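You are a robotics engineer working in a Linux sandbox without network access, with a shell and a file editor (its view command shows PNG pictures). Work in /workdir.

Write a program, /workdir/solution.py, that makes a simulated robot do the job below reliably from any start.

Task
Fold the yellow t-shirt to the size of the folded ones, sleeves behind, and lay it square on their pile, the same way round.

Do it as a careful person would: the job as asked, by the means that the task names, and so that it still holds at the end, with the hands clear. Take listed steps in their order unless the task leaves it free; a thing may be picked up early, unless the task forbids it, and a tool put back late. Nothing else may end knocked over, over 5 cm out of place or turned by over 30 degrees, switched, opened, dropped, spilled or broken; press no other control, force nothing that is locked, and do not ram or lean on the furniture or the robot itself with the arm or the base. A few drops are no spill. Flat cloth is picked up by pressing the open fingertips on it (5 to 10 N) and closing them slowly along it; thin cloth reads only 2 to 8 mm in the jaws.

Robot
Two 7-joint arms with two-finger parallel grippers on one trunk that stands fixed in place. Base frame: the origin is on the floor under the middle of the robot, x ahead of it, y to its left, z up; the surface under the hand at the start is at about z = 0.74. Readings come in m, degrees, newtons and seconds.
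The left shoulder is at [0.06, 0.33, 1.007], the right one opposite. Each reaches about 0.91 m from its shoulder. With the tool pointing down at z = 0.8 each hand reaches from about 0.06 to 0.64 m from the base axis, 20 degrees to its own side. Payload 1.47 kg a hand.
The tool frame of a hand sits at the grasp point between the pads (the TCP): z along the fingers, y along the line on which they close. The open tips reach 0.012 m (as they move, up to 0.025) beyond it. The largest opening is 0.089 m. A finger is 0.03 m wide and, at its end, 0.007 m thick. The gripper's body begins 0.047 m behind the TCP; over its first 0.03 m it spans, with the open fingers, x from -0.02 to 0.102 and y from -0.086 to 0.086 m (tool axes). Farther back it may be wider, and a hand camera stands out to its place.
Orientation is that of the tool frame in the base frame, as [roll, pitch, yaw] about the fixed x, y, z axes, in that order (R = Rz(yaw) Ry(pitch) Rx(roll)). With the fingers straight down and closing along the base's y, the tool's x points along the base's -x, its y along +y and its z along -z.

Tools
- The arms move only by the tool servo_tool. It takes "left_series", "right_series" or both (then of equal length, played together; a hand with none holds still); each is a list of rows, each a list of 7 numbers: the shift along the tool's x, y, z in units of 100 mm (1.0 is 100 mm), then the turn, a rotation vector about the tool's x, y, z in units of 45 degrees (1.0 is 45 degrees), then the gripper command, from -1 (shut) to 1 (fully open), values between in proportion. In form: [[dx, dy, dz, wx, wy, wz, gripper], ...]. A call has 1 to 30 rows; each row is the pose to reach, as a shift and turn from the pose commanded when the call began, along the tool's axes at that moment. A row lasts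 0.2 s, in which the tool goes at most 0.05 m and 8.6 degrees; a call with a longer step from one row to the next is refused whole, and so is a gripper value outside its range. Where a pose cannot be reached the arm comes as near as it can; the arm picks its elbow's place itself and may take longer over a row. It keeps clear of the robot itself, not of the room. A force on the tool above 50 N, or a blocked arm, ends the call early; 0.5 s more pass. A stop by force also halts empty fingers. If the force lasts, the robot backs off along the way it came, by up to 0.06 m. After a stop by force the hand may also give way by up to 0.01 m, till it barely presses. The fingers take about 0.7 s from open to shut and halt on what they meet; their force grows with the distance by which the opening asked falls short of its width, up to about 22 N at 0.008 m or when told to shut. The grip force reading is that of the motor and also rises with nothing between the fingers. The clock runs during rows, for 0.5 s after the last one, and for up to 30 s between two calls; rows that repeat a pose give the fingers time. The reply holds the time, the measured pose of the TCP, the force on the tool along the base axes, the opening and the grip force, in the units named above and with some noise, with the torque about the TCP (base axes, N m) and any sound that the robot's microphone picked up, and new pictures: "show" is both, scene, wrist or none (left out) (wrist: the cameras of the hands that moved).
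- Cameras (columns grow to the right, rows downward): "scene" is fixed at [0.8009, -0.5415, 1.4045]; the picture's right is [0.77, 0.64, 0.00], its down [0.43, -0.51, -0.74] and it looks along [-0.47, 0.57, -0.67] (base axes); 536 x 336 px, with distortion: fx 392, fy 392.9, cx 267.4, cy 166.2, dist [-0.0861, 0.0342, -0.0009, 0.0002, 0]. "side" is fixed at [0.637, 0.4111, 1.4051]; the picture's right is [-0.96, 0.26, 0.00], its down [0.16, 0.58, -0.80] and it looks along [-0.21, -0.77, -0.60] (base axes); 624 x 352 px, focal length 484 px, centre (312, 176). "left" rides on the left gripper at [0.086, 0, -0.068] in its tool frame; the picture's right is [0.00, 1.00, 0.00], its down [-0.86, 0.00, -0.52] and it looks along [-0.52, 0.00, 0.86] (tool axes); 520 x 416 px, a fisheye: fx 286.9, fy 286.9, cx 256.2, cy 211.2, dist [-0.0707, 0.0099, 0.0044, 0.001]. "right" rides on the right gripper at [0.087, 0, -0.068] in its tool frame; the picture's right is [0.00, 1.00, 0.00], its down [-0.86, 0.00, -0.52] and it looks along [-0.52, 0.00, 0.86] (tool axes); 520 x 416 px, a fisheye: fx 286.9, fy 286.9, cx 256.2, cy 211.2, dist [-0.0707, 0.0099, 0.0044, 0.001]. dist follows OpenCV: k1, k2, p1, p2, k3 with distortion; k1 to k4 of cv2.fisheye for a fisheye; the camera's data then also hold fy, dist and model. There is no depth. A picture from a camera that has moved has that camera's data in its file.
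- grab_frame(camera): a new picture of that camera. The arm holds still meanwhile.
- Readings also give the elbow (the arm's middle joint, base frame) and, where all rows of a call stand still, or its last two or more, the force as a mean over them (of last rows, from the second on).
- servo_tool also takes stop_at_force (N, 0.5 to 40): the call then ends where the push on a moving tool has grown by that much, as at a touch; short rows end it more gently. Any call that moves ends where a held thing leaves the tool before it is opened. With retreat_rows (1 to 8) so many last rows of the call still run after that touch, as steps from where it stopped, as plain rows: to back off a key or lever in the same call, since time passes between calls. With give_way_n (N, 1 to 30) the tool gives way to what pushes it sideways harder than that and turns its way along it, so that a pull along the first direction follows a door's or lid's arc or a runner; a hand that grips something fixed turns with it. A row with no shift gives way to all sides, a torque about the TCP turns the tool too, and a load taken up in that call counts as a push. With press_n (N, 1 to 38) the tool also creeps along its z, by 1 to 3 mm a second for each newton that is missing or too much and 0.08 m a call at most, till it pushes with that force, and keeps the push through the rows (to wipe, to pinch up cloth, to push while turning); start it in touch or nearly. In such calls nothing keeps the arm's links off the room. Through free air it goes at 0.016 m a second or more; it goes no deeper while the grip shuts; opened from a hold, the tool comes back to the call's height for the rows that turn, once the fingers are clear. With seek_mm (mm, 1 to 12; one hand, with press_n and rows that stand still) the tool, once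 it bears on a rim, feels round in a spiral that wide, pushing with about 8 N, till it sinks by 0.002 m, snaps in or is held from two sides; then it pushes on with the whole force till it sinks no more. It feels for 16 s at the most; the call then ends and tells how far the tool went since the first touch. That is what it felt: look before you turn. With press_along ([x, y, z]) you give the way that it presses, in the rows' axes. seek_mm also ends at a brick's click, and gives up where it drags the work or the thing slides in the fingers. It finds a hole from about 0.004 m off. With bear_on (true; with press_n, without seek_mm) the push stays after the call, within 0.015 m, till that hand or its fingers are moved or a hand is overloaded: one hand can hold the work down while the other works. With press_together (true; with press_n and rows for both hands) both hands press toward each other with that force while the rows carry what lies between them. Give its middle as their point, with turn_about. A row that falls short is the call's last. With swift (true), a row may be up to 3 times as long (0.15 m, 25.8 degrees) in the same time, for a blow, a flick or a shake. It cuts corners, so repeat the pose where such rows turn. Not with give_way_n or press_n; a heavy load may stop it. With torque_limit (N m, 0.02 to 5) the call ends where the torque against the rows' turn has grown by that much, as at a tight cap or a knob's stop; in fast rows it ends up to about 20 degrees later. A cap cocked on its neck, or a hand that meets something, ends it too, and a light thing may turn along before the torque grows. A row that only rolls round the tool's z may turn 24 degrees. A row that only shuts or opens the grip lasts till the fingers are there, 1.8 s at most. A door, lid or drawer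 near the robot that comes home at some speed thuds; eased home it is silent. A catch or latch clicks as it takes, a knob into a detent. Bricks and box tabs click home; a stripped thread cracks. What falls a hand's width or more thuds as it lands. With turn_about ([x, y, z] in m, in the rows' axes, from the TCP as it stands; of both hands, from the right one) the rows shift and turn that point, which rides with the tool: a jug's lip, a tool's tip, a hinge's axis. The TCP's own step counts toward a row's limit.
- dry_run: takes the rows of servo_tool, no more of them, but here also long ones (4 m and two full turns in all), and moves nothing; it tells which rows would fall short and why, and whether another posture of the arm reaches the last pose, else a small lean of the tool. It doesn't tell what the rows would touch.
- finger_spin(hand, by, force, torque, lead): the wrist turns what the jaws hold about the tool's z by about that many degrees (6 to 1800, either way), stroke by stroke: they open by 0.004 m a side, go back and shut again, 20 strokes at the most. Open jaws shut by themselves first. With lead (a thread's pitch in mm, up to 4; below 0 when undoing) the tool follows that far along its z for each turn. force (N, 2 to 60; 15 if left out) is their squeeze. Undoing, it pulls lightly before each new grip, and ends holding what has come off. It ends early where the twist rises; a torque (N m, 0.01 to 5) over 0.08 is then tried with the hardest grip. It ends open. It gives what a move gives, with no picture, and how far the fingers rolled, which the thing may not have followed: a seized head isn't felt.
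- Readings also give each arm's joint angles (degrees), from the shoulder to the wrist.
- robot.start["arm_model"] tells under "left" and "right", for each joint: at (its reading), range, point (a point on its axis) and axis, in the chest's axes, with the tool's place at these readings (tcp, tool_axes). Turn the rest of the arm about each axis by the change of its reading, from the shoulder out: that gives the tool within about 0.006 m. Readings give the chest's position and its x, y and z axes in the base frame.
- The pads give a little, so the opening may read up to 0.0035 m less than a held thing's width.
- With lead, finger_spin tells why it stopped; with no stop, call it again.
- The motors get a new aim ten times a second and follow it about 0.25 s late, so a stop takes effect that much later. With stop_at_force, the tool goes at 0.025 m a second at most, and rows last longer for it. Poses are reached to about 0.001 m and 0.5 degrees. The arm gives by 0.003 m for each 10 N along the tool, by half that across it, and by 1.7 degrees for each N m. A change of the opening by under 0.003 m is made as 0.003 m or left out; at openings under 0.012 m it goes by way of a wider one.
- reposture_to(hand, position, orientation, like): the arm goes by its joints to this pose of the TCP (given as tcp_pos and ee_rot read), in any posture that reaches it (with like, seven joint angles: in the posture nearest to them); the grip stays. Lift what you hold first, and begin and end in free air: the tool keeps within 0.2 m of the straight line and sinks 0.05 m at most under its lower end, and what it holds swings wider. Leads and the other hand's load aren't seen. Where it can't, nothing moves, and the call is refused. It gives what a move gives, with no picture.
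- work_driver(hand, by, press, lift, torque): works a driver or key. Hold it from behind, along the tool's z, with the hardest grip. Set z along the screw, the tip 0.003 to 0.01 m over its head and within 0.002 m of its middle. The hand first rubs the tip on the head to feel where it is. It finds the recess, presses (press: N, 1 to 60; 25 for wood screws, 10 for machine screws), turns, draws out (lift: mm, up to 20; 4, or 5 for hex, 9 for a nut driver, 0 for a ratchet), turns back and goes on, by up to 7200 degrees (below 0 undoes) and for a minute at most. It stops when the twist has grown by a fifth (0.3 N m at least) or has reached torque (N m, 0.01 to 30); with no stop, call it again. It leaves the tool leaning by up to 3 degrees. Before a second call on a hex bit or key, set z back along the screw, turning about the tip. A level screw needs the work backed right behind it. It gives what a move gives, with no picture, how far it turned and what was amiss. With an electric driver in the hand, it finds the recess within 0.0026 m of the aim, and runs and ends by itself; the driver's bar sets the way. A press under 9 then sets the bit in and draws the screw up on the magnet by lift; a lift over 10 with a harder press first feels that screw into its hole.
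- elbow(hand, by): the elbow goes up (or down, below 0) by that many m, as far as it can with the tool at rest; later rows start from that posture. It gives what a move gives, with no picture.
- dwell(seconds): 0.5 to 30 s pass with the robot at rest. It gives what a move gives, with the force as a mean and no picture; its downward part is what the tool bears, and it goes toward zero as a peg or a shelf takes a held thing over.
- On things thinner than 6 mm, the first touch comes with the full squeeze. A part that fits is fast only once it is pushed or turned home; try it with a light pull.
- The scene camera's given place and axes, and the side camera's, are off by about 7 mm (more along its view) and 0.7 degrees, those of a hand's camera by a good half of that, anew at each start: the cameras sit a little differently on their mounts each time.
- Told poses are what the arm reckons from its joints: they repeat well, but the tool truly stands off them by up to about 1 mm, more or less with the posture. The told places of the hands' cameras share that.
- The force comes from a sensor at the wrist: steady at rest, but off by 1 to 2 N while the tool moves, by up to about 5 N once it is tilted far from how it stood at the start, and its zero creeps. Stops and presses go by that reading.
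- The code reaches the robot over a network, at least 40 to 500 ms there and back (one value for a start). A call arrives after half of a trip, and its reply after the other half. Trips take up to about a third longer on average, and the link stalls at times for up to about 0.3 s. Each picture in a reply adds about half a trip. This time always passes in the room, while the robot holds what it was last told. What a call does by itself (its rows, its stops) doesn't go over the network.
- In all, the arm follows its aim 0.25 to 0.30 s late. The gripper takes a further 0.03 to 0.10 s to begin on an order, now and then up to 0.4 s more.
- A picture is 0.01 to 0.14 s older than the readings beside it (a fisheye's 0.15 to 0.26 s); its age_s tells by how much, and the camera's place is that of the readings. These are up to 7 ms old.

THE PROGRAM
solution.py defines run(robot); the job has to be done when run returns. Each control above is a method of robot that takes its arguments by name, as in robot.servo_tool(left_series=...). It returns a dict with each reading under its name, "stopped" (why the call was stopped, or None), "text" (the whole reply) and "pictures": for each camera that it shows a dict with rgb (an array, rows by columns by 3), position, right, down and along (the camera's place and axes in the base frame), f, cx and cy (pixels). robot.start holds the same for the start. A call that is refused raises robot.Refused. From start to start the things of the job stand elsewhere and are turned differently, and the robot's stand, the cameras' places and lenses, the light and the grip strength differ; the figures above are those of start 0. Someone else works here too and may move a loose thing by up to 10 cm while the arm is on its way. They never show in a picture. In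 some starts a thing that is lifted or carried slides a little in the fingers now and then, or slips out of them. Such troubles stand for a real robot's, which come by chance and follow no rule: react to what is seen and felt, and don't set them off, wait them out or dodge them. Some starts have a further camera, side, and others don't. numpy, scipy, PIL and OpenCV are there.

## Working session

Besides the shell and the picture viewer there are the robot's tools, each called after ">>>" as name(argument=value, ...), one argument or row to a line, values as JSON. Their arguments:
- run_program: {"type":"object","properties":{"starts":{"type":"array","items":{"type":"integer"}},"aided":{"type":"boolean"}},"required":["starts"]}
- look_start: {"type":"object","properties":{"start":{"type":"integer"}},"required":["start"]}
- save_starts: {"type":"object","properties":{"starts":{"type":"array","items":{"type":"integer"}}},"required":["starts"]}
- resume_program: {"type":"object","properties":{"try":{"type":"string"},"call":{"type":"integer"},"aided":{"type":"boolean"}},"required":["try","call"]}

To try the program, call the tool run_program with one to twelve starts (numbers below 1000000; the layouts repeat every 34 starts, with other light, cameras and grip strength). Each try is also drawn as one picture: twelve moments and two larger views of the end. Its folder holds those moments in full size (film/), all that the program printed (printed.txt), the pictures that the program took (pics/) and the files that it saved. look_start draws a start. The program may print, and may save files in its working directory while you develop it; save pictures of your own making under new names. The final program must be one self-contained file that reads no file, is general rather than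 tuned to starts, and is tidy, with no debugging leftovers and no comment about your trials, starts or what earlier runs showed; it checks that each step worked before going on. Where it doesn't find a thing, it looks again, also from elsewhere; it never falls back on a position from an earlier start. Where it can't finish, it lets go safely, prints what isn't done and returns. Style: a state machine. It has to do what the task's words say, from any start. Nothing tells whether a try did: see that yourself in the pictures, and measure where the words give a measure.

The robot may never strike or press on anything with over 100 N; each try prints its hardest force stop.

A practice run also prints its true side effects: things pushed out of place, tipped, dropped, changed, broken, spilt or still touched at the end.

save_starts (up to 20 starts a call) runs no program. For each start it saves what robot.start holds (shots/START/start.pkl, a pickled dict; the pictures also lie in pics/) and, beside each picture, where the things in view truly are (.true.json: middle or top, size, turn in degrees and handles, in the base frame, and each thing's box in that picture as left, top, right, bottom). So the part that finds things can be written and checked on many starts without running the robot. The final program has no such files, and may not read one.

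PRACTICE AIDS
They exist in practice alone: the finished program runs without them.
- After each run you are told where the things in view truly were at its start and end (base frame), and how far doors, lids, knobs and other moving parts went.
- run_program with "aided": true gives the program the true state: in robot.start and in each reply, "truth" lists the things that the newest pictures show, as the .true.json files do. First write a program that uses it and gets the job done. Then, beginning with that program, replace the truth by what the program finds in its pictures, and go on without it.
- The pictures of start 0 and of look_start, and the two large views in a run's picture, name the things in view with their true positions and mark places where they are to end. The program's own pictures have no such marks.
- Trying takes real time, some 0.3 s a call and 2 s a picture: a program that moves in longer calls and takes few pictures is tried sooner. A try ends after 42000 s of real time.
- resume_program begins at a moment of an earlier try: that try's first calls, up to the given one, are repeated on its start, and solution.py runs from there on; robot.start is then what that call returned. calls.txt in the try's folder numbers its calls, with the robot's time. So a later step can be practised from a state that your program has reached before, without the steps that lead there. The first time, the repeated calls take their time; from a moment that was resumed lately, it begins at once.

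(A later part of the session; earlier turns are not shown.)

```bash
cd /workdir; cat job.py
```

```text
from vision import *
from dev import print

P = dict(corner=0.029, hem_inset=0.010, hem_depth=0.022, hem_width=0.04, hem_meet=0.0, hem_tilt=4, hem_skew=0, lay="straight", relax=0.005,
         order="hs", flat=0.75, carry_depth=0.04, carry_tilt=10, carry_meet=0.0, beyond=0.035, end_lean=25, hem_x=0.31, turn=False, relays=0)

# ---------------------------------------------------------------- handling cloth

PARK = {"left": np.array([0.27, 0.50, 1.13]), "right": np.array([0.27, -0.50, 1.13])}
HAND_OUTLINE = np.array([[x, side * y, z] for side in (1, -1)
                         for x, y, z in ((0.115, 0.025, -0.068), (0.05, 0.07, -0.06), (-0.03, 0.07, -0.06), (-0.04, 0.04, -0.2))])
HOVER, HANG = 0.10, 0.44
PRESS, GIVE = 5.5, 0.0003
ONE_LAYER, TWO_LAYERS = 0.001, 0.0025


class Trouble(Exception):
    """A step did not work."""


class Grip:
    """A pinch: the fingertips come down at `inner` and `outer` and meet at that share of the way between them.
    With a tilt, the inner finger stays higher, on top of the cloth."""

    def __init__(self, inner, outer, meet=0.0, tilt=0.0, z=TABLE):
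        self.inner, self.outer, self.tilt, self.z = inner, outer, tilt, z
        self.spot = inner + meet * (outer - inner)
        self.inward, self.width = unit(inner - outer), float(np.linalg.norm(inner - outer))

    def poses(self, hand, splay=(0.0, 0.0)):
        """The open hand on the cloth, in each way that the arm reaches: either way round, upright or with its camera drawn back."""
        poses = []
        for side, drawn_back in itertools.product((90, -90), (0, 30)):
            yaw = own_yaw(hand, self.spot, heading(self.inward) + side)
            middle = at((self.inner + self.outer) / 2, self.z + 0.05)
            lean = self.inward * self.tilt + splay - direction(yaw) * drawn_back
            found = [reaching(hand, middle, yaw, lean, self.width, way, most) for way, most in ((direction(yaw), 50), (None, 25))]
            found = [pose for pose in found if pose and pose.lean @ direction(yaw) < 20]
            if found:
                poses.append(self.shut(min(found, key=lambda pose: np.hypot(*(pose.lean - lean)) + 2 * abs((pose.lean - lean) @ self.inward)), 0))
        return poses

    def shut(self, pose, share):
        """The hand when it has shut by that share."""
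        tip = at(self.inner + share * (self.spot - self.inner), self.z)
        return fingers_at(tip, pose.yaw, pose.lean, self.width * (1 - share), np.sign(pose.R[:2, 1] @ self.inward))


def corner_grip(tip, inward, angle):
    """Across a corner, where it is about as wide as the open fingers."""
    spot = tip + inward * np.clip(P["corner"] / np.tan(np.radians(angle / 2)), 0.014, 0.03)
    return Grip(spot + 0.025 * normal(inward), spot - 0.025 * normal(inward), meet=0.5)


def edge_grip(cloth, place, inward, depth, width, **details):
    """Over the cloth's edge where the line through `place` along `inward` meets it."""
    frame = Frame(place, heading(inward))
    line = np.arange(-0.08, 0.08, 0.001)
    inside = cloth.depth(frame.place(np.stack(np.meshgrid(line, np.linspace(-0.012, 0.012, 7)), axis=-1))) > 0
    if not inside.any():
        raise Trouble("there is no cloth where its edge should be")
    edges = line[np.argmax(inside[inside.any(axis=1)], axis=1)]
    inner = np.median(edges) + depth
    return Grip(frame.place([inner, 0]), frame.place([max(min(inner - width, edges.min() - 0.008), inner - OPEN), 0]), **details)


def hem_grip(cloth, hem, side):
    """Over the hem, with the fingers just covering the side seam, so that both layers are caught."""
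    points = hem.local(cloth.cells)
    points = points[(points[:, 0] < 0.07) & (side * points[:, 1] > 0.08)]
    if not len(points):
        raise Trouble("a corner of the hem is not there")
    corner = points[np.argmax(side * points[:, 1] - points[:, 0])]
    seam = (side * points[np.abs(points[:, 0] - corner[0] - 0.015) < 0.006, 1]).max(initial=side * corner[1])
    inward = direction(hem.angle - side * P["hem_skew"])
    return edge_grip(cloth, hem.place([corner[0] + 0.015, side * (seam - P["hem_inset"])]), inward, P["hem_depth"], P["hem_width"], tilt=P["hem_tilt"], meet=P["hem_meet"])


class Hands(Arms):
    """Looks, pinches and lets go with the hands."""

    def __init__(self, robot):
        super().__init__(robot)
        self.mount = {hand: mount_error(robot.start["pictures"][hand]) for hand in HANDS}
        self.table_colour = {}

    def go(self, ways, *args, **options):
        if not self.move(ways, *args, **options):
            raise Trouble(self.reply["stopped"] or "a hand did not arrive")

    def travel(self, poses, **options):
        """Empty hands go quickly to these poses; a hand without one goes out of the way."""
        ways = {h: poses.get(h) or Pose(PARK[h], middle_yaw(h, PARK[h])) for h in HANDS
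                if h in poses or np.linalg.norm(self.pose[h].p - PARK[h]) > 0.05}
        self.go(ways, 0.12, 20, swift=True, **options)

    def picture(self, hand):
        """The picture that came with the last move, with the camera's place put right."""
        picture = {key: np.array(value) for key, value in self.reply["pictures"][hand].items()}
        picture["position"] = picture["position"] + self.mount[hand] @ [picture["right"], picture["down"]]
        picture["table colour"] = self.table_colour.setdefault(hand, table_colour(picture))
        return picture

    def look(self, eyes, tilt):
        """Pictures from the hands' cameras at these places, looking down and a little towards the robot."""
        self.travel({h: camera_pose(h, eye, 180, tilt) for h, eye in eyes.items()}, hold=2, show="wrist")
        return [self.picture(h) for h in eyes]

    def look_at(self, hand, place, height, aside=0.0):
        """A picture from that height over a place, which shows clear of the fingers."""
        eye = np.array([max(place[0], 0.42), place[1] + aside, place[2] + height])
        while True:
            tilt = 17 + np.degrees(np.arctan2(eye[0] - place[0], eye[2] - place[2]))
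            if stretch(hand, camera_pose(hand, eye, 180, tilt)) < ARM_RANGE[1]:
                return self.look({hand: eye}, tilt)[0]
            eye = eye + 0.01 * unit(SHOULDER[hand] - eye)

    def pinch(self, grips, poses, cloth, least):
        """Presses the open fingertips on the cloth and shuts them along it."""
        self.travel({h: pose.moved([0, 0, HOVER]) for h, pose in poses.items()}, hold=1, show="wrist")
        for hand, grip in grips.items():
            if not cloth.still_there(self.picture(hand), grip.spot):
                print("MOVED?", hand)
        free = {h: self.force(h)[2] for h in grips}
        self.go({h: [pose.moved([0, 0, 0.012]), pose] for h, pose in poses.items()}, [0.045, 0.007], show="wrist")
        sink = dict.fromkeys(grips, 0.0)
        for _ in range(5):
            push = {h: self.force(h)[2] - free[h] for h in grips}
            for h in grips:
                sink[h] += 0.002 if push[h] < 1.5 else GIVE * (np.clip(push[h], PRESS, 2 * PRESS) - push[h])
            if min(push.values()) >= 1.5:
                break
            self.go({h: pose.moved([0, 0, -sink[h]]) for h, pose in poses.items()})
        else:
            raise Trouble("the fingers do not feel the table")
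        self.go({h: [grip.shut(poses[h], share).moved([0, 0, -sink[h]]) for share in (0.15, 0.4, 0.7, 1)] for h, grip in grips.items()}, show="wrist")
        if min(self.width(h) for h in grips) < least:
            raise Trouble("the pinch caught too little cloth")

    def holding(self):
        return [h for h in HANDS if self.pose[h].width < 0.005 and self.width(h) > ONE_LAYER]

    def let_go(self, away, width=0.03):
        """Opens the hands and draws them off the cloth, each along its direction and then up."""
        ways = {}
        for hand, way in away.items():
            pose = self.pose[hand]
            tip = pose.tip + at(way * width / 2, -0.013 * abs(pose.R[2, 0]))
            steps = ((0.0, 0.0), (0.012, 0.005), (0.025, 0.035), (0.025, HOVER))
            ways[hand] = [reaching(hand, tip + at(way * s, rise), pose.yaw, pose.lean, width) for s, rise in steps]
        self.go(ways)

    def clear(self):
        """Opens the hands wherever they are and lifts them clear of the cloth."""
        low = [h for h in HANDS if self.pose[h].p[2] < TABLE + 0.2 or self.pose[h].width < 0.005]
        ways = {}
        for hand in low:
            pose = self.pose[hand].but(width=max(self.pose[hand].width, 0.04))
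            ways[hand] = [pose.moved([0, 0, 0.004]), reaching(hand, at(pose.tip, max(pose.tip[2], TABLE + 0.2)), pose.yaw, width=0.04) or pose]
        if ways:
            self.move(ways)


# ---------------------------------------------------------------- the job

class Job:
    """Each state looks, does one step of the job and names the state that comes next."""

    def __init__(self, robot):
        self.hands = Hands(robot)
        self.table = self.pile = self.pile_size = self.pile_height = None
        self.cloth = self.shirt_at = self.hem = self.body = None
        self.last_corners = []

    # -- looking

    def look_round(self):
        """Pictures of the whole table, from four places."""
        return [picture for y in (0.32, 0.15)
                for picture in self.hands.look({"left": at((0.5, y), TABLE + 0.55), "right": at((0.5, -y), TABLE + 0.55)}, 10)]

    def find_shirt(self, height=0.5, z=TABLE + 0.004):
        """Looks at the shirt from above, again and from elsewhere until the whole of it is in view."""
        for aside in (0.0, 0.0, 0.05, -0.05):
            hand = "left" if self.shirt_at[1] > 0 else "right"
            self.cloth = View(self.hands.look_at(hand, at(self.shirt_at, z), height, aside), z, self.shirt_at).shirt()
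            if self.cloth and not self.cloth.cut_off:
                self.shirt_at = self.cloth.centre
                return self.cloth
            height += 0.06
            self.shirt_at = self.cloth.centre if self.cloth else find_on_table(self.look_round())[0]
            if self.shirt_at is None:
                break
        raise Unfinished("the yellow shirt is not in view")

    def find_pile(self, near):
        """Measures the top of the pile from two sides; the print on it gives its height."""
        pictures = [self.hands.look_at("left", at(near, TABLE), 0.48, aside) for aside in (0.09, -0.09)]

        def tops(z):
            found = [View(picture, z, near, 0.3).pile_top() for picture in pictures]
            if not all(top and not top.cut_off for top in found):
                raise Trouble("the pile is not wholly in view")
            return found

        levels = TABLE + np.array([0.04, 0.08])
        gaps = [np.subtract(*(top.print_cells[:, 1].mean() for top in tops(z))) for z in levels]
        self.pile_height = np.polyfit(gaps, levels, 1)[1]
        frames, sizes = zip(*map(fit_folded, tops(self.pile_height)))
        self.pile = Frame(np.mean([f.origin for f in frames], axis=0), heading(sum(f.u for f in frames)))
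        self.pile_size = np.mean(sizes, axis=0) + 0.004
        print("pile", self.pile.origin.round(4), round(self.pile.angle, 1), self.pile_size.round(4), round(self.pile_height, 4))

    def places(self, angles):
        """Frames in which the shirt can lie flat on the table, the roomiest and handiest first."""
        rim, rated = np.vstack([along_outline(SHIRT * [1, share], 0.02) for share in (1, 0.4)]), []
        for angle in angles:
            nearest = Frame((0, 0), angle).place(rim)[:, 0].min()
            for y in np.arange(-0.5, 0.3, 0.01):
                frame = Frame((max(self.table.edge + 0.035, P["hem_x"]) - nearest, y), angle)
                room = min(self.table.room(frame.place(rim)), self.pile.outside(frame.place(rim), self.pile_size).min() + 0.035)
                crowding = 100 * max(0.0, 0.1 - room) ** 2 + 50 * max(0.0, 0.055 - room)
                rated.append((crowding + abs(frame.place([0.2, 0])[1]) + 0.008 * abs(angle - np.median(angles)), frame))
        return [frame for _, frame in sorted(rated, key=lambda r: r[0])]

    def awkwardness(self, hand, pose):
        """What speaks against a pose at the table: its lean, its twist and other things close by."""
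        room = self.table.room((pose.p + HAND_OUTLINE @ pose.R.T)[:, :2])
        return np.hypot(*pose.lean) + twist(hand, pose.p, pose.yaw) + 4000 * max(0.0, 0.04 - room)

    def handy(self, hand, grip, splay=(0.0, 0.0)):
        return sorted(grip.poses(hand, splay), key=lambda pose: self.awkwardness(hand, pose))

    # -- moving the cloth

    def hang_and_lay(self, grips, across, place, travel, least, style="straight"):
        """Takes the shirt up with both hands, draws it taut and lays it down so that it trails along `place.u`
        from `place.origin`. `across` gives for each grip the way towards the other one in the cloth."""
        hands = self.hands
        side = {"left": place.v, "right": -place.v}
        gap = max(0.2, np.linalg.norm(grips["left"].spot - grips["right"].spot) - 0.02)

        def hold(yaws, u, height, gap):
            return {h: reaching(h, at(place.place([u, 0]) + side[h] * gap / 2, TABLE + height), yaws[h]) for h in HANDS}

        def joined(*stations):
            return {h: [station[h] for station in stations] for h in HANDS}

        options = []
        for pair in itertools.product(*(grips[h].poses(h) for h in HANDS)):
            poses = dict(zip(HANDS, pair))
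            yaws = {h: poses[h].yaw + wrap(heading(-side[h]) - heading(across[h])) for h in HANDS}
            cameras_between = sum(direction(yaws[h]) @ side[h] > 0 for h in HANDS)
            cost = sum(self.awkwardness(h, poses[h]) + twist(h, place.origin + side[h] * 0.15, yaws[h]) for h in HANDS)
            options += [(cost + 70 * cameras_between ** 2 + 1000 * short, travel - short, poses, yaws) for short in (0, 0.03, 0.06)]
        for _, start, poses, yaws in sorted(options, key=lambda option: option[0])[:24]:
            above = {h: pose.moved([0, 0, HOVER]) for h, pose in poses.items()}
            raised = {h: reaching(h, at(grips[h].spot, TABLE + 0.2), poses[h].yaw, poses[h].lean) for h in HANDS}
            wide = max(gap + 0.06, 0.3)
            if not hands.blocked(joined(above, poses, raised, hold(yaws, start, HANG, gap), hold(yaws, start, HANG, wide),
                                        hold(yaws, start / 2, HANG / 2, wide), hold(yaws, 0, 0.012, wide))):
                break
        else:
            raise Trouble("the arms cannot take the shirt up by these corners")
        print("lay", place.origin.round(3), place.angle, start, {h: (grips[h].spot.round(3).tolist(), round(poses[h].yaw), round(yaws[h]), poses[h].lean.round().tolist()) for h in HANDS})
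        hands.pinch(grips, poses, self.cloth, least)
        self.shirt_at = place.place([0.2, 0])
        hands.go(joined(raised, hold(yaws, start, HANG, gap)))
        wider = [hold(yaws, start, HANG, g) for g in np.arange(gap + 0.04, 0.56, 0.04)]
        wider = list(itertools.takewhile(lambda station: all(station.values()), wider))
        hands.move(joined(*wider), 0.02, stop_at_force=2.0, show="both")
        if len(hands.holding()) < 2:
            raise Trouble("the shirt slipped from the fingers")
        gap = np.linalg.norm(hands.pose["left"].tip - hands.pose["right"].tip) - P["relax"]
        print("taut", round(gap + P["relax"], 3))
        if style == "shake":
            hands.go(joined(*[hold(yaws, start, HANG + dz, gap) for dz in (0.09, 0.09, -0.01, -0.01, 0.09, 0.09, -0.01, -0.01, 0.0)]), 0.14, 24, swift=True)
        if style == "fling":
            back = start - 0.26
            hands.go(joined(hold(yaws, back, HANG, gap)))
            hands.go(joined(hold(yaws, start - 0.13, HANG, gap), hold(yaws, start - 0.02, HANG - 0.03, gap), hold(yaws, start - 0.08, HANG - 0.14, gap),
                            hold(yaws, start - 0.18, HANG - 0.23, gap), hold(yaws, start - 0.28, HANG - 0.32, gap)), 0.149, 25.5, swift=True)
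            path = ((0.02, 0.035), (0.0, 0.012))
        elif style == "steep":
            path = ((start - 0.08, HANG - 0.10), (start - 0.20, HANG - 0.27), (start - 0.30, HANG - 0.37), (0.02, 0.025), (0.0, 0.012))
        else:
            path = [(start + (0.015 - start) * f, HANG + (0.025 - HANG) * f) for f in (0, 0.33, 0.66, 1)] + [(0.0, 0.012)]
        if style == "fast":
            hands.go(joined(*[hold(yaws, u, height, gap) for u, height in path]), 0.1, 20, swift=True)
        else:
            hands.go(joined(*[hold(yaws, u, height, gap) for u, height in path]), 0.04)
        hands.let_go(dict.fromkeys(HANDS, -place.u))

    def arc(self, hand, grip, pose, goal, drop, lean):
        """The way of a pinch in an arc over to `goal`, where it ends low and leaning back towards the fold."""
        way, radius = unit(goal - grip.spot), np.linalg.norm(goal - grip.spot) / 2
        poses = []
        for angle in np.linspace(0, np.pi, 9)[1:]:
            share = (1 - np.cos(angle)) / 2
            height = drop * angle / np.pi + 0.75 * radius * abs(np.sin(angle)) ** 0.8
            poses.append(reaching(hand, at(grip.spot + way * 2 * radius * share, TABLE + height), pose.yaw, pose.lean - way * lean * share))
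        return poses

    def fold(self, choices, drop, least):
        """Makes a fold with the first of these choices that the arms can follow.
        A choice gives for each hand that takes part its grip, its pose there and its goal."""
        hands = self.hands
        for choice, lean in itertools.product(choices, (25, 0)):
            arcs = {h: self.arc(h, *plan, drop, lean) for h, plan in choice.items()}
            ways = {h: [choice[h][1].moved([0, 0, HOVER]), choice[h][1]] + arcs[h] if h in choice
                    else [Pose(PARK[h], middle_yaw(h, PARK[h]))] for h in HANDS}
            if not hands.blocked(ways):
                break
        else:
            raise Trouble("the arms cannot make this fold")
        print("fold", lean, {h: (g.spot.round(3).tolist(), round(q.yaw), q.lean.round().tolist(), goal.round(3).tolist()) for h, (g, q, goal) in choice.items()})
        hands.pinch({h: plan[0] for h, plan in choice.items()}, {h: plan[1] for h, plan in choice.items()}, self.cloth, least)
        hands.go(arcs, 0.04)
        hands.let_go({h: unit(goal - grip.spot) for h, (grip, _, goal) in choice.items()}, 0.025)

    def lower(self):
        """Lays down, drawn out lengthwise, whatever still hangs from a hand, and clears the hands."""
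        hands = self.hands
        held = [h for h in hands.holding() if hands.pose[h].p[2] > TABLE + 0.12]
        if len(held) == 1:
            hand, other = held[0], HANDS[held[0] == "left"]
            place, sign = self.places([0])[0], 1 if hand == "left" else -1
            yaw = hands.pose[hand].yaw
            hands.move({other: Pose(PARK[other], middle_yaw(other, PARK[other]))})
            way = [reaching(hand, at(place.place([0.2, sign * v]), TABLE + height), yaw) for v, height in ((-0.2, 0.5), (0, 0.25), (0.2, 0.02))]
            self.shirt_at = place.place([0.2, 0])
            hands.move({hand: way})
        elif held:
            hands.move({h: reaching(h, at(hands.pose[h].tip, TABLE + 0.1), hands.pose[h].yaw) or hands.pose[h] for h in held})
        hands.clear()

    # -- states

    def survey(self):
        """Finds the table, the shirt and the pile."""
        for hand in HANDS:
            self.hands.reposture(hand, Pose(PARK[hand], middle_yaw(hand, PARK[hand])))
        pictures = self.look_round()
        self.shirt_at, pile_at = find_on_table(pictures)
        if self.shirt_at is None or pile_at is None:
            raise Trouble("the shirt or the pile is not in view")
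        self.find_pile(pile_at)
        self.table = Table(pictures, self.pile, self.pile_size)
        print("edge", self.table.edge)
        return "assess"

    def assess(self):
        """Tells from the way the shirt lies what it needs next."""
        cloth = self.find_shirt()
        self.body, fit = fit_flat_shirt(cloth)
        self.hem = find_hem(cloth) or (self.body if fit > 0.55 else None)
        print("assess fit", round(fit, 2), self.body.origin.round(3), round(self.body.angle), "print", cloth.shows_print, "hem", self.hem and (self.hem.origin.round(3), round(self.hem.angle)), "area", round(cloth.area, 4))
        if fit > P["flat"] and not cloth.shows_print and abs(self.body.angle) < 30 and not P["turn"]:
            P["relays"] -= 1
            if P["relays"] < 0:
                return "fold_side"
        return "lay_by_hem" if self.hem else "spread"

    def spread(self):
        """Opens a heap out by the two corners that lie farthest apart."""
        def worth(pair):
            again = all(any(np.linalg.norm(tip - last) < 0.05 for last in self.last_corners) for tip, _, _ in pair)
            return np.linalg.norm(pair[0][0] - pair[1][0]) - again

        pairs = list(itertools.combinations(self.cloth.corners(), 2))
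        if not pairs:
            raise Trouble("the heap shows no two corners")
        pair = sorted(max(pairs, key=worth), key=lambda corner: -corner[0][1])
        self.last_corners = [tip for tip, _, _ in pair]
        place = Frame(self.places([0])[0].place([0.01, 0]), 0)
        self.hang_and_lay({h: corner_grip(*corner) for h, corner in zip(HANDS, pair)},
                          {h: corner[1] for h, corner in zip(HANDS, pair)}, place, 0.42, ONE_LAYER)
        self.last_corners = [self.hands.pose[h].tip[:2] + 0.03 * place.u for h in HANDS]
        return "assess"

    def lay_by_hem(self):
        """Hangs the shirt by its hem and lays it on its front, collar away from the robot.
        Where that would cross the arms, it is first laid down sideways."""
        hem = self.hem
        side = -1 if self.cloth.shows_print else 1
        place = self.places(range(-10, 11, 5))[0]
        if side * hem.v[1] < -0.45:
            side, place = -side, self.places(range(70, 91, 5))[0]
        elif P["turn"] and abs(hem.angle) < 30:
            place = self.places([P["turn"]])[0]
            P["turn"] = False
        sides = {"left": side, "right": -side}
        P["lays"] = P.get("lays", -1) + 1
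        P.update(P["later"][P["lays"] % len(P["later"])] if P.get("later") else {})
        self.hang_and_lay({h: hem_grip(self.cloth, hem, s) for h, s in sides.items()}, {h: -s * hem.v for h, s in sides.items()},
                          Frame(place.place([0.015, 0]), place.angle), 0.435, TWO_LAYERS, P["lay"])
        return "assess"

    def fold_side(self):
        """Folds over onto the back the next part that sticks out beyond the pile's width."""
        body, half = self.body, self.pile_size[1] / 2
        low, high = self.cloth.box(body)
        if not (low[0] > -0.04 and low[1] < 0.03 - half and high[1] > half - 0.03 and abs(high[0] - SHIRT_LENGTH) < 0.035):
            return "assess"
        points = body.local(self.cloth.outline)
        zones = {"h": (-0.04, 0.07), "s": (0.21, SHIRT_LENGTH), "m": (0.07, 0.21)}
        for side, zone in [(s, z) for s in (1, -1) for z in P["order"]] + [(1, "m"), (-1, "m")]:
            start, end = zones[zone]
            part = points[(start < points[:, 0]) & (points[:, 0] < end)] * [1, side]
            if part[:, 1].max() > half + 0.014:
                break
        else:
            print("strip", low.round(3), high.round(3))
            return "fold_hem"
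        part = part[part[:, 1] > max(half, part[:, 1].max() - 0.025)]
        station = part[:, 0].min() + 0.014 if zone == "h" else np.median(part[:, 0])
        out = part[:, 1].max()
        grip = edge_grip(self.cloth, body.place([station, side * out]), -side * body.v, min(0.02, 0.5 * (out - half) + 0.004), 0.03, tilt=2)
        u, v = body.local(grip.spot)
        goal = body.place([u, 2 * side * half - v])
        print("side", side, zone, round(out, 3))
        order = HANDS if side > 0 else HANDS[::-1]
        self.fold([{h: (grip, pose, goal)} for h in order for pose in self.handy(h, grip)], 0.014, ONE_LAYER)
        self.find_shirt()
        return "fold_side"

    def fold_hem(self):
        """Folds the hem up towards the collar, to the pile's length."""
        body = self.body
        low, high = self.cloth.box(body)
        points = body.local(self.cloth.outline)
        points = points[points[:, 0] < low[0] + 0.05]
        middle, half = (points[:, 1].max() + points[:, 1].min()) / 2, np.ptp(points[:, 1]) / 2
        line = high[0] - self.pile_size[0] + 0.008
        plans = {}
        for hand, side in zip(HANDS, (1, -1)):
            grip = edge_grip(self.cloth, body.place([low[0], middle + side * max(half - 0.018, 0.072)]), body.u, 0.025, 0.04, tilt=4)
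            u, v = body.local(grip.spot)
            goal = body.place([2 * line - u, v + (low[1] + high[1]) / 2 - middle])
            plans[hand] = [(grip, pose, goal) for pose in self.handy(hand, grip, -side * body.v * 10) if direction(pose.yaw) @ body.v * side < 0]
        self.fold([dict(zip(HANDS, pair)) for pair in itertools.product(*plans.values())], 0.022, TWO_LAYERS)
        self.shirt_at = body.place([line + self.pile_size[0] / 2, 0])
        return "carry"

    def carry(self):
        """Takes the packet by its fold, turns it and draws it over the pile's collar end onto the pile, front up."""
        hands, hand = self.hands, "left"
        self.find_pile(self.pile.origin)
        cloth = self.find_shirt(0.35, TABLE + 0.012)
        low, high = cloth.box(self.body)
        print("packet", (high - low).round(3), low.round(3), high.round(3))
        if np.abs(high - low - self.pile_size).max() > 0.04:
            return "assess"
        fold = self.body.place([low[0], (low[1] + high[1]) / 2])
        depth = P["carry_depth"]
        self.put_on_pile(edge_grip(cloth, fold, self.body.u, depth, depth + 0.015, tilt=P["carry_tilt"], meet=P["carry_meet"]), -self.pile.u, depth * (1 - P["carry_meet"]))
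        return "check"

    def put_on_pile(self, grip, inward, held):
        """`inward` is the way that the grip's inner side is to face at the pile; `held` is how much of the packet it has gathered."""
        hands, hand, pile, top = self.hands, "left", self.pile, self.pile_height
        length = self.pile_size[0]
        free = length - held
        start, end = length / 2 + P["beyond"], -length / 2 + held * 0.7
        for pose, lean in itertools.product(self.handy(hand, grip), (P["end_lean"], 10, 0)):
            yaw = own_yaw(hand, pile.origin, pose.yaw + heading(inward) - heading(grip.inward))
            lift = [reaching(hand, at(grip.spot + grip.inward * u, grip.z + z), pose.yaw, pose.lean) for u, z in ((0.005, 0.04), (0.04, 0.13), (0.1, 0.26))]
            over = [reaching(hand, at(pile.place([start, 0]), top + length + 0.04), yaw)]
            lay = [reaching(hand, at(pile.place([u, 0]), top + z), yaw, pile.u * lean * share) for u, z, share in
                   ((start, free - 0.025, 0), (start - 0.07, free - 0.06, 0.5), (start - 0.15, 0.06, 1), (end + 0.025, 0.02, 1), (end, 0.012, 1))]
            leave = [reaching(hand, at(pile.place([end - 0.055, 0]), top + 0.05), yaw, pile.u * lean)]
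            if not hands.blocked({hand: [pose.moved([0, 0, HOVER]), pose] + lift + over + lay + leave, "right": [Pose(PARK["right"], middle_yaw("right", PARK["right"]))]}):
                break
        else:
            raise Trouble("the arm cannot carry the packet to the pile")
        print("carry", round(pose.yaw), round(yaw), pose.lean.round(), lean, lay[-1].lean.round())
        hands.pinch({hand: grip}, {hand: pose}, self.cloth, 2 * TWO_LAYERS)
        hands.go({hand: lift}, 0.035)
        hands.go({hand: over + lay[:1]}, 0.035, hold=2, show="both")
        hands.go({hand: lay[1:]}, 0.03, show="both")
        self.shirt_at = pile.origin
        hands.let_go({hand: -pile.u}, 0.05)

    def check(self):
        """Measures the shirt against the pile."""
        cloth = self.find_shirt(0.33, self.pile_height + 0.015)
        low, high = cloth.box(self.pile)
        print("result", (low + self.pile_size / 2).round(3), (high - self.pile_size / 2).round(3), cloth.shows_print and (round(wrap(fit_folded(cloth)[0].angle - self.pile.angle), 1), fit_folded(cloth)[1].round(3)))
        self.hands.travel({}, show="both")
        return None


class Unfinished(Exception):
    """The job cannot be finished."""


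TRIES = {"survey": 3, "assess": 20, "spread": 6, "lay_by_hem": 7, "fold_side": 16, "fold_hem": 4, "carry": 4, "check": 4}


def run(robot):
    job, state, visits = Job(robot), "survey", dict.fromkeys(TRIES, 0)
    try:
        while state:
            visits[state] += 1
            if visits[state] > TRIES[state]:
                raise Unfinished(f"the step {state} did not work")
            print("STATE", state)
            try:
                state = getattr(job, state)()
            except (Trouble, robot.Refused) as trouble:
                print(f"TROUBLE {state}: {trouble}")
                job.lower()
                if state in ("spread", "lay_by_hem"):
                    state = "assess"
                elif state in ("fold_side", "fold_hem"):
                    job.find_shirt()
                    state = "fold_side"
    except Unfinished as reason:
        job.lower()
        print(f"The shirt is not folded on the pile: {reason}.")
```

```bash
cd /workdir; cat vision.py
```

```text
from core import *

# ---------------------------------------------------------------- seeing

TABLE = 0.74
GRIPPER_IN_PICTURE = np.array([[0, 416], [0, 325], [70, 300], [108, 232], [160, 232], [182, 300], [170, 348], [342, 348],
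                               [330, 300], [352, 232], [404, 232], [442, 300], [520, 325], [520, 416]], np.int32)
HALF_SHIRT = np.array([[0.0, 0.144], [0.229, 0.152], [0.224, 0.193], [0.313, 0.233], [0.400, 0.052], [0.412, 0.045],
                       [0.400, 0.0]])
SHIRT = np.vstack([HALF_SHIRT, HALF_SHIRT[-2::-1] * [1, -1]])
SHIRT_LENGTH, HEM_WIDTH = 0.412, 0.288


def project(picture, points):
    """The columns and rows at which a hand's fisheye camera sees these points."""
    x, y, z = ((points - picture["position"]) @ picture[axis] for axis in ("right", "down", "along"))
    r = np.hypot(x, y) + 1e-9
    angle = np.arctan2(r, z)
    bent = angle * (1 + sum(k * angle ** (2 * i + 2) for i, k in enumerate(picture["dist"]))) / r
    return np.float32(picture["cx"] + picture["f"] * bent * x), np.float32(picture["cy"] + picture["fy"] * bent * y)


def mount_error(picture):
    """How far a hand's camera sits off its told place (right, down), from where it sees the open fingertips."""
    sin, cos = np.sin(np.radians(CAMERA_TILT)), np.cos(np.radians(CAMERA_TILT))
    axes = np.array([[0.0, 1.0, 0.0], [-cos, 0.0, -sin], [-sin, 0.0, cos]])
    camera = {**picture, "position": CAMERA_AT, "right": axes[0], "down": axes[1], "along": axes[2]}
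    edges = [((-15, 45.5, -10), (-15, 45.5, 12), (0, -1, 0)), ((-15, 45.5, 12), (15, 45.5, 12), (0, -1, 0)),
             ((15, 47, 12), (15, 51, 12), (1, 0, 0.6)), ((15, 53, 12), (15, 53, -2), (0, 1, 0))]
    rim, out = (np.vstack([part, part * [1, -1, 1]]) / 1000 for part in (
        np.vstack([np.linspace(a, b, 8) for a, b, _ in edges]), np.repeat([e[2] for e in edges], 8, axis=0)))
    shifts = np.mgrid[-0.008:0.008:41j, -0.008:0.008:41j].reshape(2, -1).T
    rim = rim - (shifts @ axes[:2])[:, None]
    light = np.log(picture["rgb"].mean(axis=2, dtype=np.float32) + 30)
    outside, inside = (cv2.remap(light, *project(camera, rim + s * 0.7 * out), cv2.INTER_LINEAR) for s in (1, -1))
    contrast = (outside - inside).mean(axis=1)
    return shifts[np.argmax(contrast)] if contrast.max() > 0.2 else np.zeros(2)


def table_colour(picture):
    """The table's redness and blueness in a picture that it fills for the most part."""
    r, g, b = np.float32(picture["rgb"][20:230, 100:420]).reshape(-1, 3).T + 4
    warm = (r > 1.03 * g) & (g > b)
    return np.median(np.log(r / g)[warm]), np.median((b / g)[warm])


def along_outline(points, gap):
    """Points at even gaps along a closed outline."""
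    ring = np.vstack([points, points[:1]])
    run = np.r_[0, np.cumsum(np.linalg.norm(np.diff(ring, axis=0), axis=1))]
    marks = np.arange(0, run[-1], gap)
    return np.stack([np.interp(marks, run, ring[:, k]) for k in (0, 1)], axis=1)


def disc(cells):
    return cv2.getStructuringElement(cv2.MORPH_ELLIPSE, (cells, cells))


class Frame:
    """An origin on the table with an axis `u` and, to its left, an axis `v`."""

    def __init__(self, origin, angle):
        self.origin, self.angle = np.array(origin, float), float(angle)
        self.u = direction(angle)
        self.v = normal(self.u)

    def place(self, uv):
        return self.origin + np.asarray(uv) @ np.array([self.u, self.v])

    def local(self, xy):
        return (np.asarray(xy) - self.origin) @ np.array([self.u, self.v]).T

    def outside(self, xy, size):
        """How far these places lie outside a rectangle of that size round the origin."""
        return np.linalg.norm(np.maximum(np.abs(self.local(xy)) - size / 2, 0), axis=-1)


class View:
    """A picture laid flat on a level plane as a grid of cells, with colours taken against the table's."""

    def __init__(self, picture, z, centre, half=0.4, cell=0.002):
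        self.low, self.cell, self.z = np.asarray(centre) - half, cell, z
        steps = np.arange(0, 2 * half, cell)
        self.xy = self.low + np.stack(np.meshgrid(steps, steps, indexing="ij"), axis=-1)
        pixels = project(picture, np.dstack([self.xy, np.full(self.xy.shape[:2], z)]))
        usable = cv2.circle(np.zeros(picture["rgb"].shape[:2], np.uint8), (int(picture["cx"]), int(picture["cy"])), 268, 1, -1)
        cv2.fillPoly(usable, [GRIPPER_IN_PICTURE], 0)
        self.seen = cv2.erode(cv2.remap(usable, *pixels, cv2.INTER_NEAREST), disc(5)) > 0
        self.rgb = cv2.remap(np.float32(picture["rgb"]), *pixels, cv2.INTER_LINEAR)
        r, g, b = np.moveaxis(cv2.GaussianBlur(self.rgb, (0, 0), 0.002 / cell) + 4, 2, 0)
        red, blue = picture["table colour"]
        for _ in range(2):
            self.red, self.blue = np.log(r / g) - red, b / g / blue
            wood = self.seen & (np.abs(self.red) < 0.13) & (np.abs(self.blue - 1) < 0.2)
            if wood.sum() > 500:
                red, blue = red + np.median(self.red[wood]), blue * np.median(self.blue[wood])
        self.light = g / np.median(g[wood if wood.sum() > 500 else self.seen])
        self.print_colour = self.seen & (self.red > 0.28)

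    def read(self, layer, xy):
        """The layer's values at these places."""
        cells = np.moveaxis((np.asarray(xy) - self.low) / self.cell, -1, 0)
        return map_coordinates(layer, cells, order=1, mode="nearest")

    def patch(self, colour, least):
        """The biggest patch of that colour together with the print on it; None if it is under `least` square metres."""
        mask = cv2.morphologyEx(np.uint8(colour | self.print_colour), cv2.MORPH_CLOSE, disc(3))
        count, labels = cv2.connectedComponents(cv2.morphologyEx(mask, cv2.MORPH_OPEN, disc(3)))
        areas = np.bincount(labels[colour], minlength=count + 1)[1:] * self.cell ** 2
        return Patch(self, labels == 1 + np.argmax(areas)) if areas.max() > least else None

    def shirt(self):
        sure = self.seen & (self.blue < 0.78) & (np.abs(self.red) < 0.28) & (self.light > 0.3)
        if sure.sum() * self.cell ** 2 < 0.006:
            return None
        level = 0.55 + 0.45 * np.median(self.blue[sure])
        return self.patch(self.seen & (self.blue < level) & (self.red > -0.2) & (self.light > 0.15), 0.006)

    def pile_top(self):
        top = self.patch(self.seen & (self.red < -0.3) & (self.blue < 1.5) & (self.light > 0.25), 0.015)
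        return top if top and top.shows_print else None

    def bare(self):
        """The cells that show the bare table."""
        return self.seen & (np.abs(self.red) < 0.13) & (np.abs(self.blue - 1) < 0.2) & (self.light > 0.4)


class Patch:
    """A piece of cloth as seen in a view."""

    def __init__(self, view, mask):
        ring = max(cv2.findContours(np.uint8(mask), cv2.RETR_EXTERNAL, cv2.CHAIN_APPROX_NONE)[0], key=cv2.contourArea)
        self.view, self.mask = view, cv2.drawContours(np.zeros(mask.shape, np.uint8), [ring], 0, 1, -1) > 0
        self.cells = view.xy[self.mask]
        self.centre, self.area = self.cells.mean(axis=0), len(self.cells) * view.cell ** 2
        self.outline = along_outline(view.low + ring[:, 0, ::-1] * view.cell, 0.002)
        inner, outer = (cv2.distanceTransform(np.uint8(m), cv2.DIST_L2, 5) for m in (self.mask, ~self.mask))
        self.depth_map = (inner - outer) * view.cell
        self.print_cells = view.xy[self.mask & view.print_colour]
        self.shows_print = len(self.print_cells) * view.cell ** 2 > 2e-4
        self.cut_off = (cv2.dilate(np.uint8(self.mask), disc(5)) > view.seen).sum() * view.cell > 0.06

    def depth(self, xy):
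        """How far these places lie inside the outline."""
        return self.view.read(self.depth_map, xy)

    def near(self, xy, radius):
        return self.cells[np.linalg.norm(self.cells - xy, axis=1) < radius]

    def still_there(self, picture, xy):
        """Whether a new picture shows the cloth round that place as this one does."""
        view = View(picture, self.view.z, xy, 0.2)
        now, near = view.shirt(), view.seen & (view.light > 0.3) & (np.linalg.norm(view.xy - xy, axis=2) < 0.06)
        depth = self.depth(view.xy)
        sure = near & (np.abs(depth) > 0.008)
        return now is not None and np.sum((now.mask != (depth > 0))[sure]) <= 0.2 * sure.sum()

    def corners(self):
        """The outline's jutting corners, each as its tip, the way into the cloth and its angle."""
        kernel = np.float32(disc(2 * round(0.035 / self.view.cell) + 1))
        angles = 360 * self.view.read(cv2.filter2D(np.float32(self.mask), -1, kernel / kernel.sum()), self.outline)
        corners = []
        for angle, tip in sorted(zip(angles, self.outline), key=lambda c: c[0]):
            if angle < 145 and all(np.linalg.norm(tip - c[0]) > 0.05 for c in corners):
                corners.append((tip, unit(self.near(tip, 0.05).mean(axis=0) - tip), angle))
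        return corners

    def box(self, frame):
        """The lowest and the highest (u, v) of the cloth in that frame."""
        points = frame.local(self.outline)
        return points.min(axis=0), points.max(axis=0)


def fit_flat_shirt(cloth):
    """The frame (hem's middle, towards the collar) in which the flat shirt's outline best fits the cloth,
    and how much of the outline it then matches."""
    rim = along_outline(SHIRT, 0.008)
    middle = np.array([0.215, 0.0])

    def frame(p):
        return Frame(p[:2] - direction(p[2]) * middle[0], p[2])

    def misfit(p, soft):
        gaps = cloth.depth(frame(p).place(rim))
        return np.mean(gaps ** 2 / (gaps ** 2 + soft ** 2))

    starts = sorted((np.r_[cloth.centre, a] for a in range(-180, 180, 10)), key=lambda p: misfit(p, 0.03))
    fits = []
    for p in starts[:4]:
        for soft in (0.025, 0.008):
            simplex = np.vstack([p, p + np.diag([0.01, 0.01, 4.0])])
            p = minimize(misfit, p, args=(soft,), method="Nelder-Mead",
                         options={"initial_simplex": simplex, "xatol": 0.05, "fatol": 1e-4}).x
        fits.append((misfit(p, 0.012), frame(p)))
    error, best = min(fits, key=lambda fit: fit[0])
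    return best, 1 - error


def find_hem(cloth):
    """The frame of the nearly straight edge, as wide as a hem, that is most clearly stitched; None if there is none."""
    view, best = cloth.view, (0.04, None)
    light = np.log(view.rgb[..., :2].sum(axis=2) + 8)
    inward = np.arange(-0.03, 0.045, 0.001)
    for (a, _, _), (b, _, _) in itertools.permutations(cloth.corners(), 2):
        width = np.linalg.norm(b - a)
        frame = Frame((a + b) / 2, heading(b - a) - 90)
        if not 0.23 < width < 0.33 or frame.local(cloth.centre)[0] < 0.05:
            continue
        places = frame.place(np.stack(np.meshgrid(inward, np.linspace(-0.4, 0.4, 90) * width), axis=-1))
        depth, shade = cloth.depth(places), view.read(light, places)
        if np.mean((depth[:, 0] < 0) & (depth[:, 45] > 0)) < 0.95:
            continue
        groove = (shade[:, :-8] + shade[:, 8:]) / 2 - shade[:, 4:-4]
        groove = np.minimum(groove, 0.15) * (np.abs(depth[:, 4:-4] - 0.017) < 0.010)
        stitch = np.median(groove.reshape(10, 9, -1).mean(axis=1).max(axis=1))
        best = max(best, (stitch, frame), key=lambda found: found[0])
    return best[1]


def fit_folded(patch):
    """The frame (middle, towards the collar) and the length and width of a folded shirt that shows its print."""
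    towards = heading(patch.centre - patch.print_cells.mean(axis=0))
    frame = Frame(patch.centre, towards)
    for _ in range(3):
        points, (low, high) = frame.local(patch.outline), patch.box(frame)
        sides = points[np.abs(points[:, 0] - (low[0] + high[0]) / 2) < 0.3 * (high[0] - low[0])]
        slope = np.mean([np.polyfit(*sides[s * sides[:, 1] > 0].T, 1)[0] for s in (1, -1)])
        frame = Frame(patch.centre, frame.angle + np.degrees(np.arctan(slope)))
    low, high = patch.box(frame)
    return Frame(frame.place((low + high) / 2), frame.angle), high - low


def find_on_table(pictures):
    """The shirt's middle and the pile's in pictures of the whole table, each None if it is not in view."""
    shirts = [View(picture, TABLE, (0.6, 0.0), 0.8, 0.004).shirt() for picture in pictures]
    tops = [View(picture, TABLE + 0.05, (0.6, 0.0), 0.8, 0.004).pile_top() for picture in pictures]
    return [max(filter(None, patches), key=lambda patch: patch.area).centre if any(patches) else None for patches in (shirts, tops)]


class Table:
    """The table's near edge and the room between the things on it, the shirt and the pile aside."""

    def __init__(self, pictures, pile, pile_size):
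        views = [View(picture, TABLE, (0.6, 0.0), 0.8, 0.004) for picture in pictures]
        self.view, x, y = views[0], views[0].xy[:, 0, 0], views[0].xy[0, :, 1]
        free = np.any([view.bare() for view in views], axis=0)
        for shirt in filter(None, (view.shirt() for view in views)):
            free |= shirt.depth_map > -0.02
        ahead = np.abs(y + 0.1) < 0.25
        seen = np.any([view.seen for view in views], axis=0)
        self.edge = x[(free[:, ahead].sum(axis=1) <= 0.5 * seen[:, ahead].sum(axis=1)) & (x < 0.5)].max()
        free[x < self.edge + 0.015] = True
        free |= pile.outside(self.view.xy, pile_size) < 0.09
        free = cv2.morphologyEx(np.uint8(free), cv2.MORPH_CLOSE, disc(3))
        self.room_map = cv2.distanceTransform(free, cv2.DIST_L2, 5) * self.view.cell

    def room(self, xy):
        """How far the worst of these places is from anything that stands on the table."""
        return float(self.view.read(self.room_map, xy).min())
```

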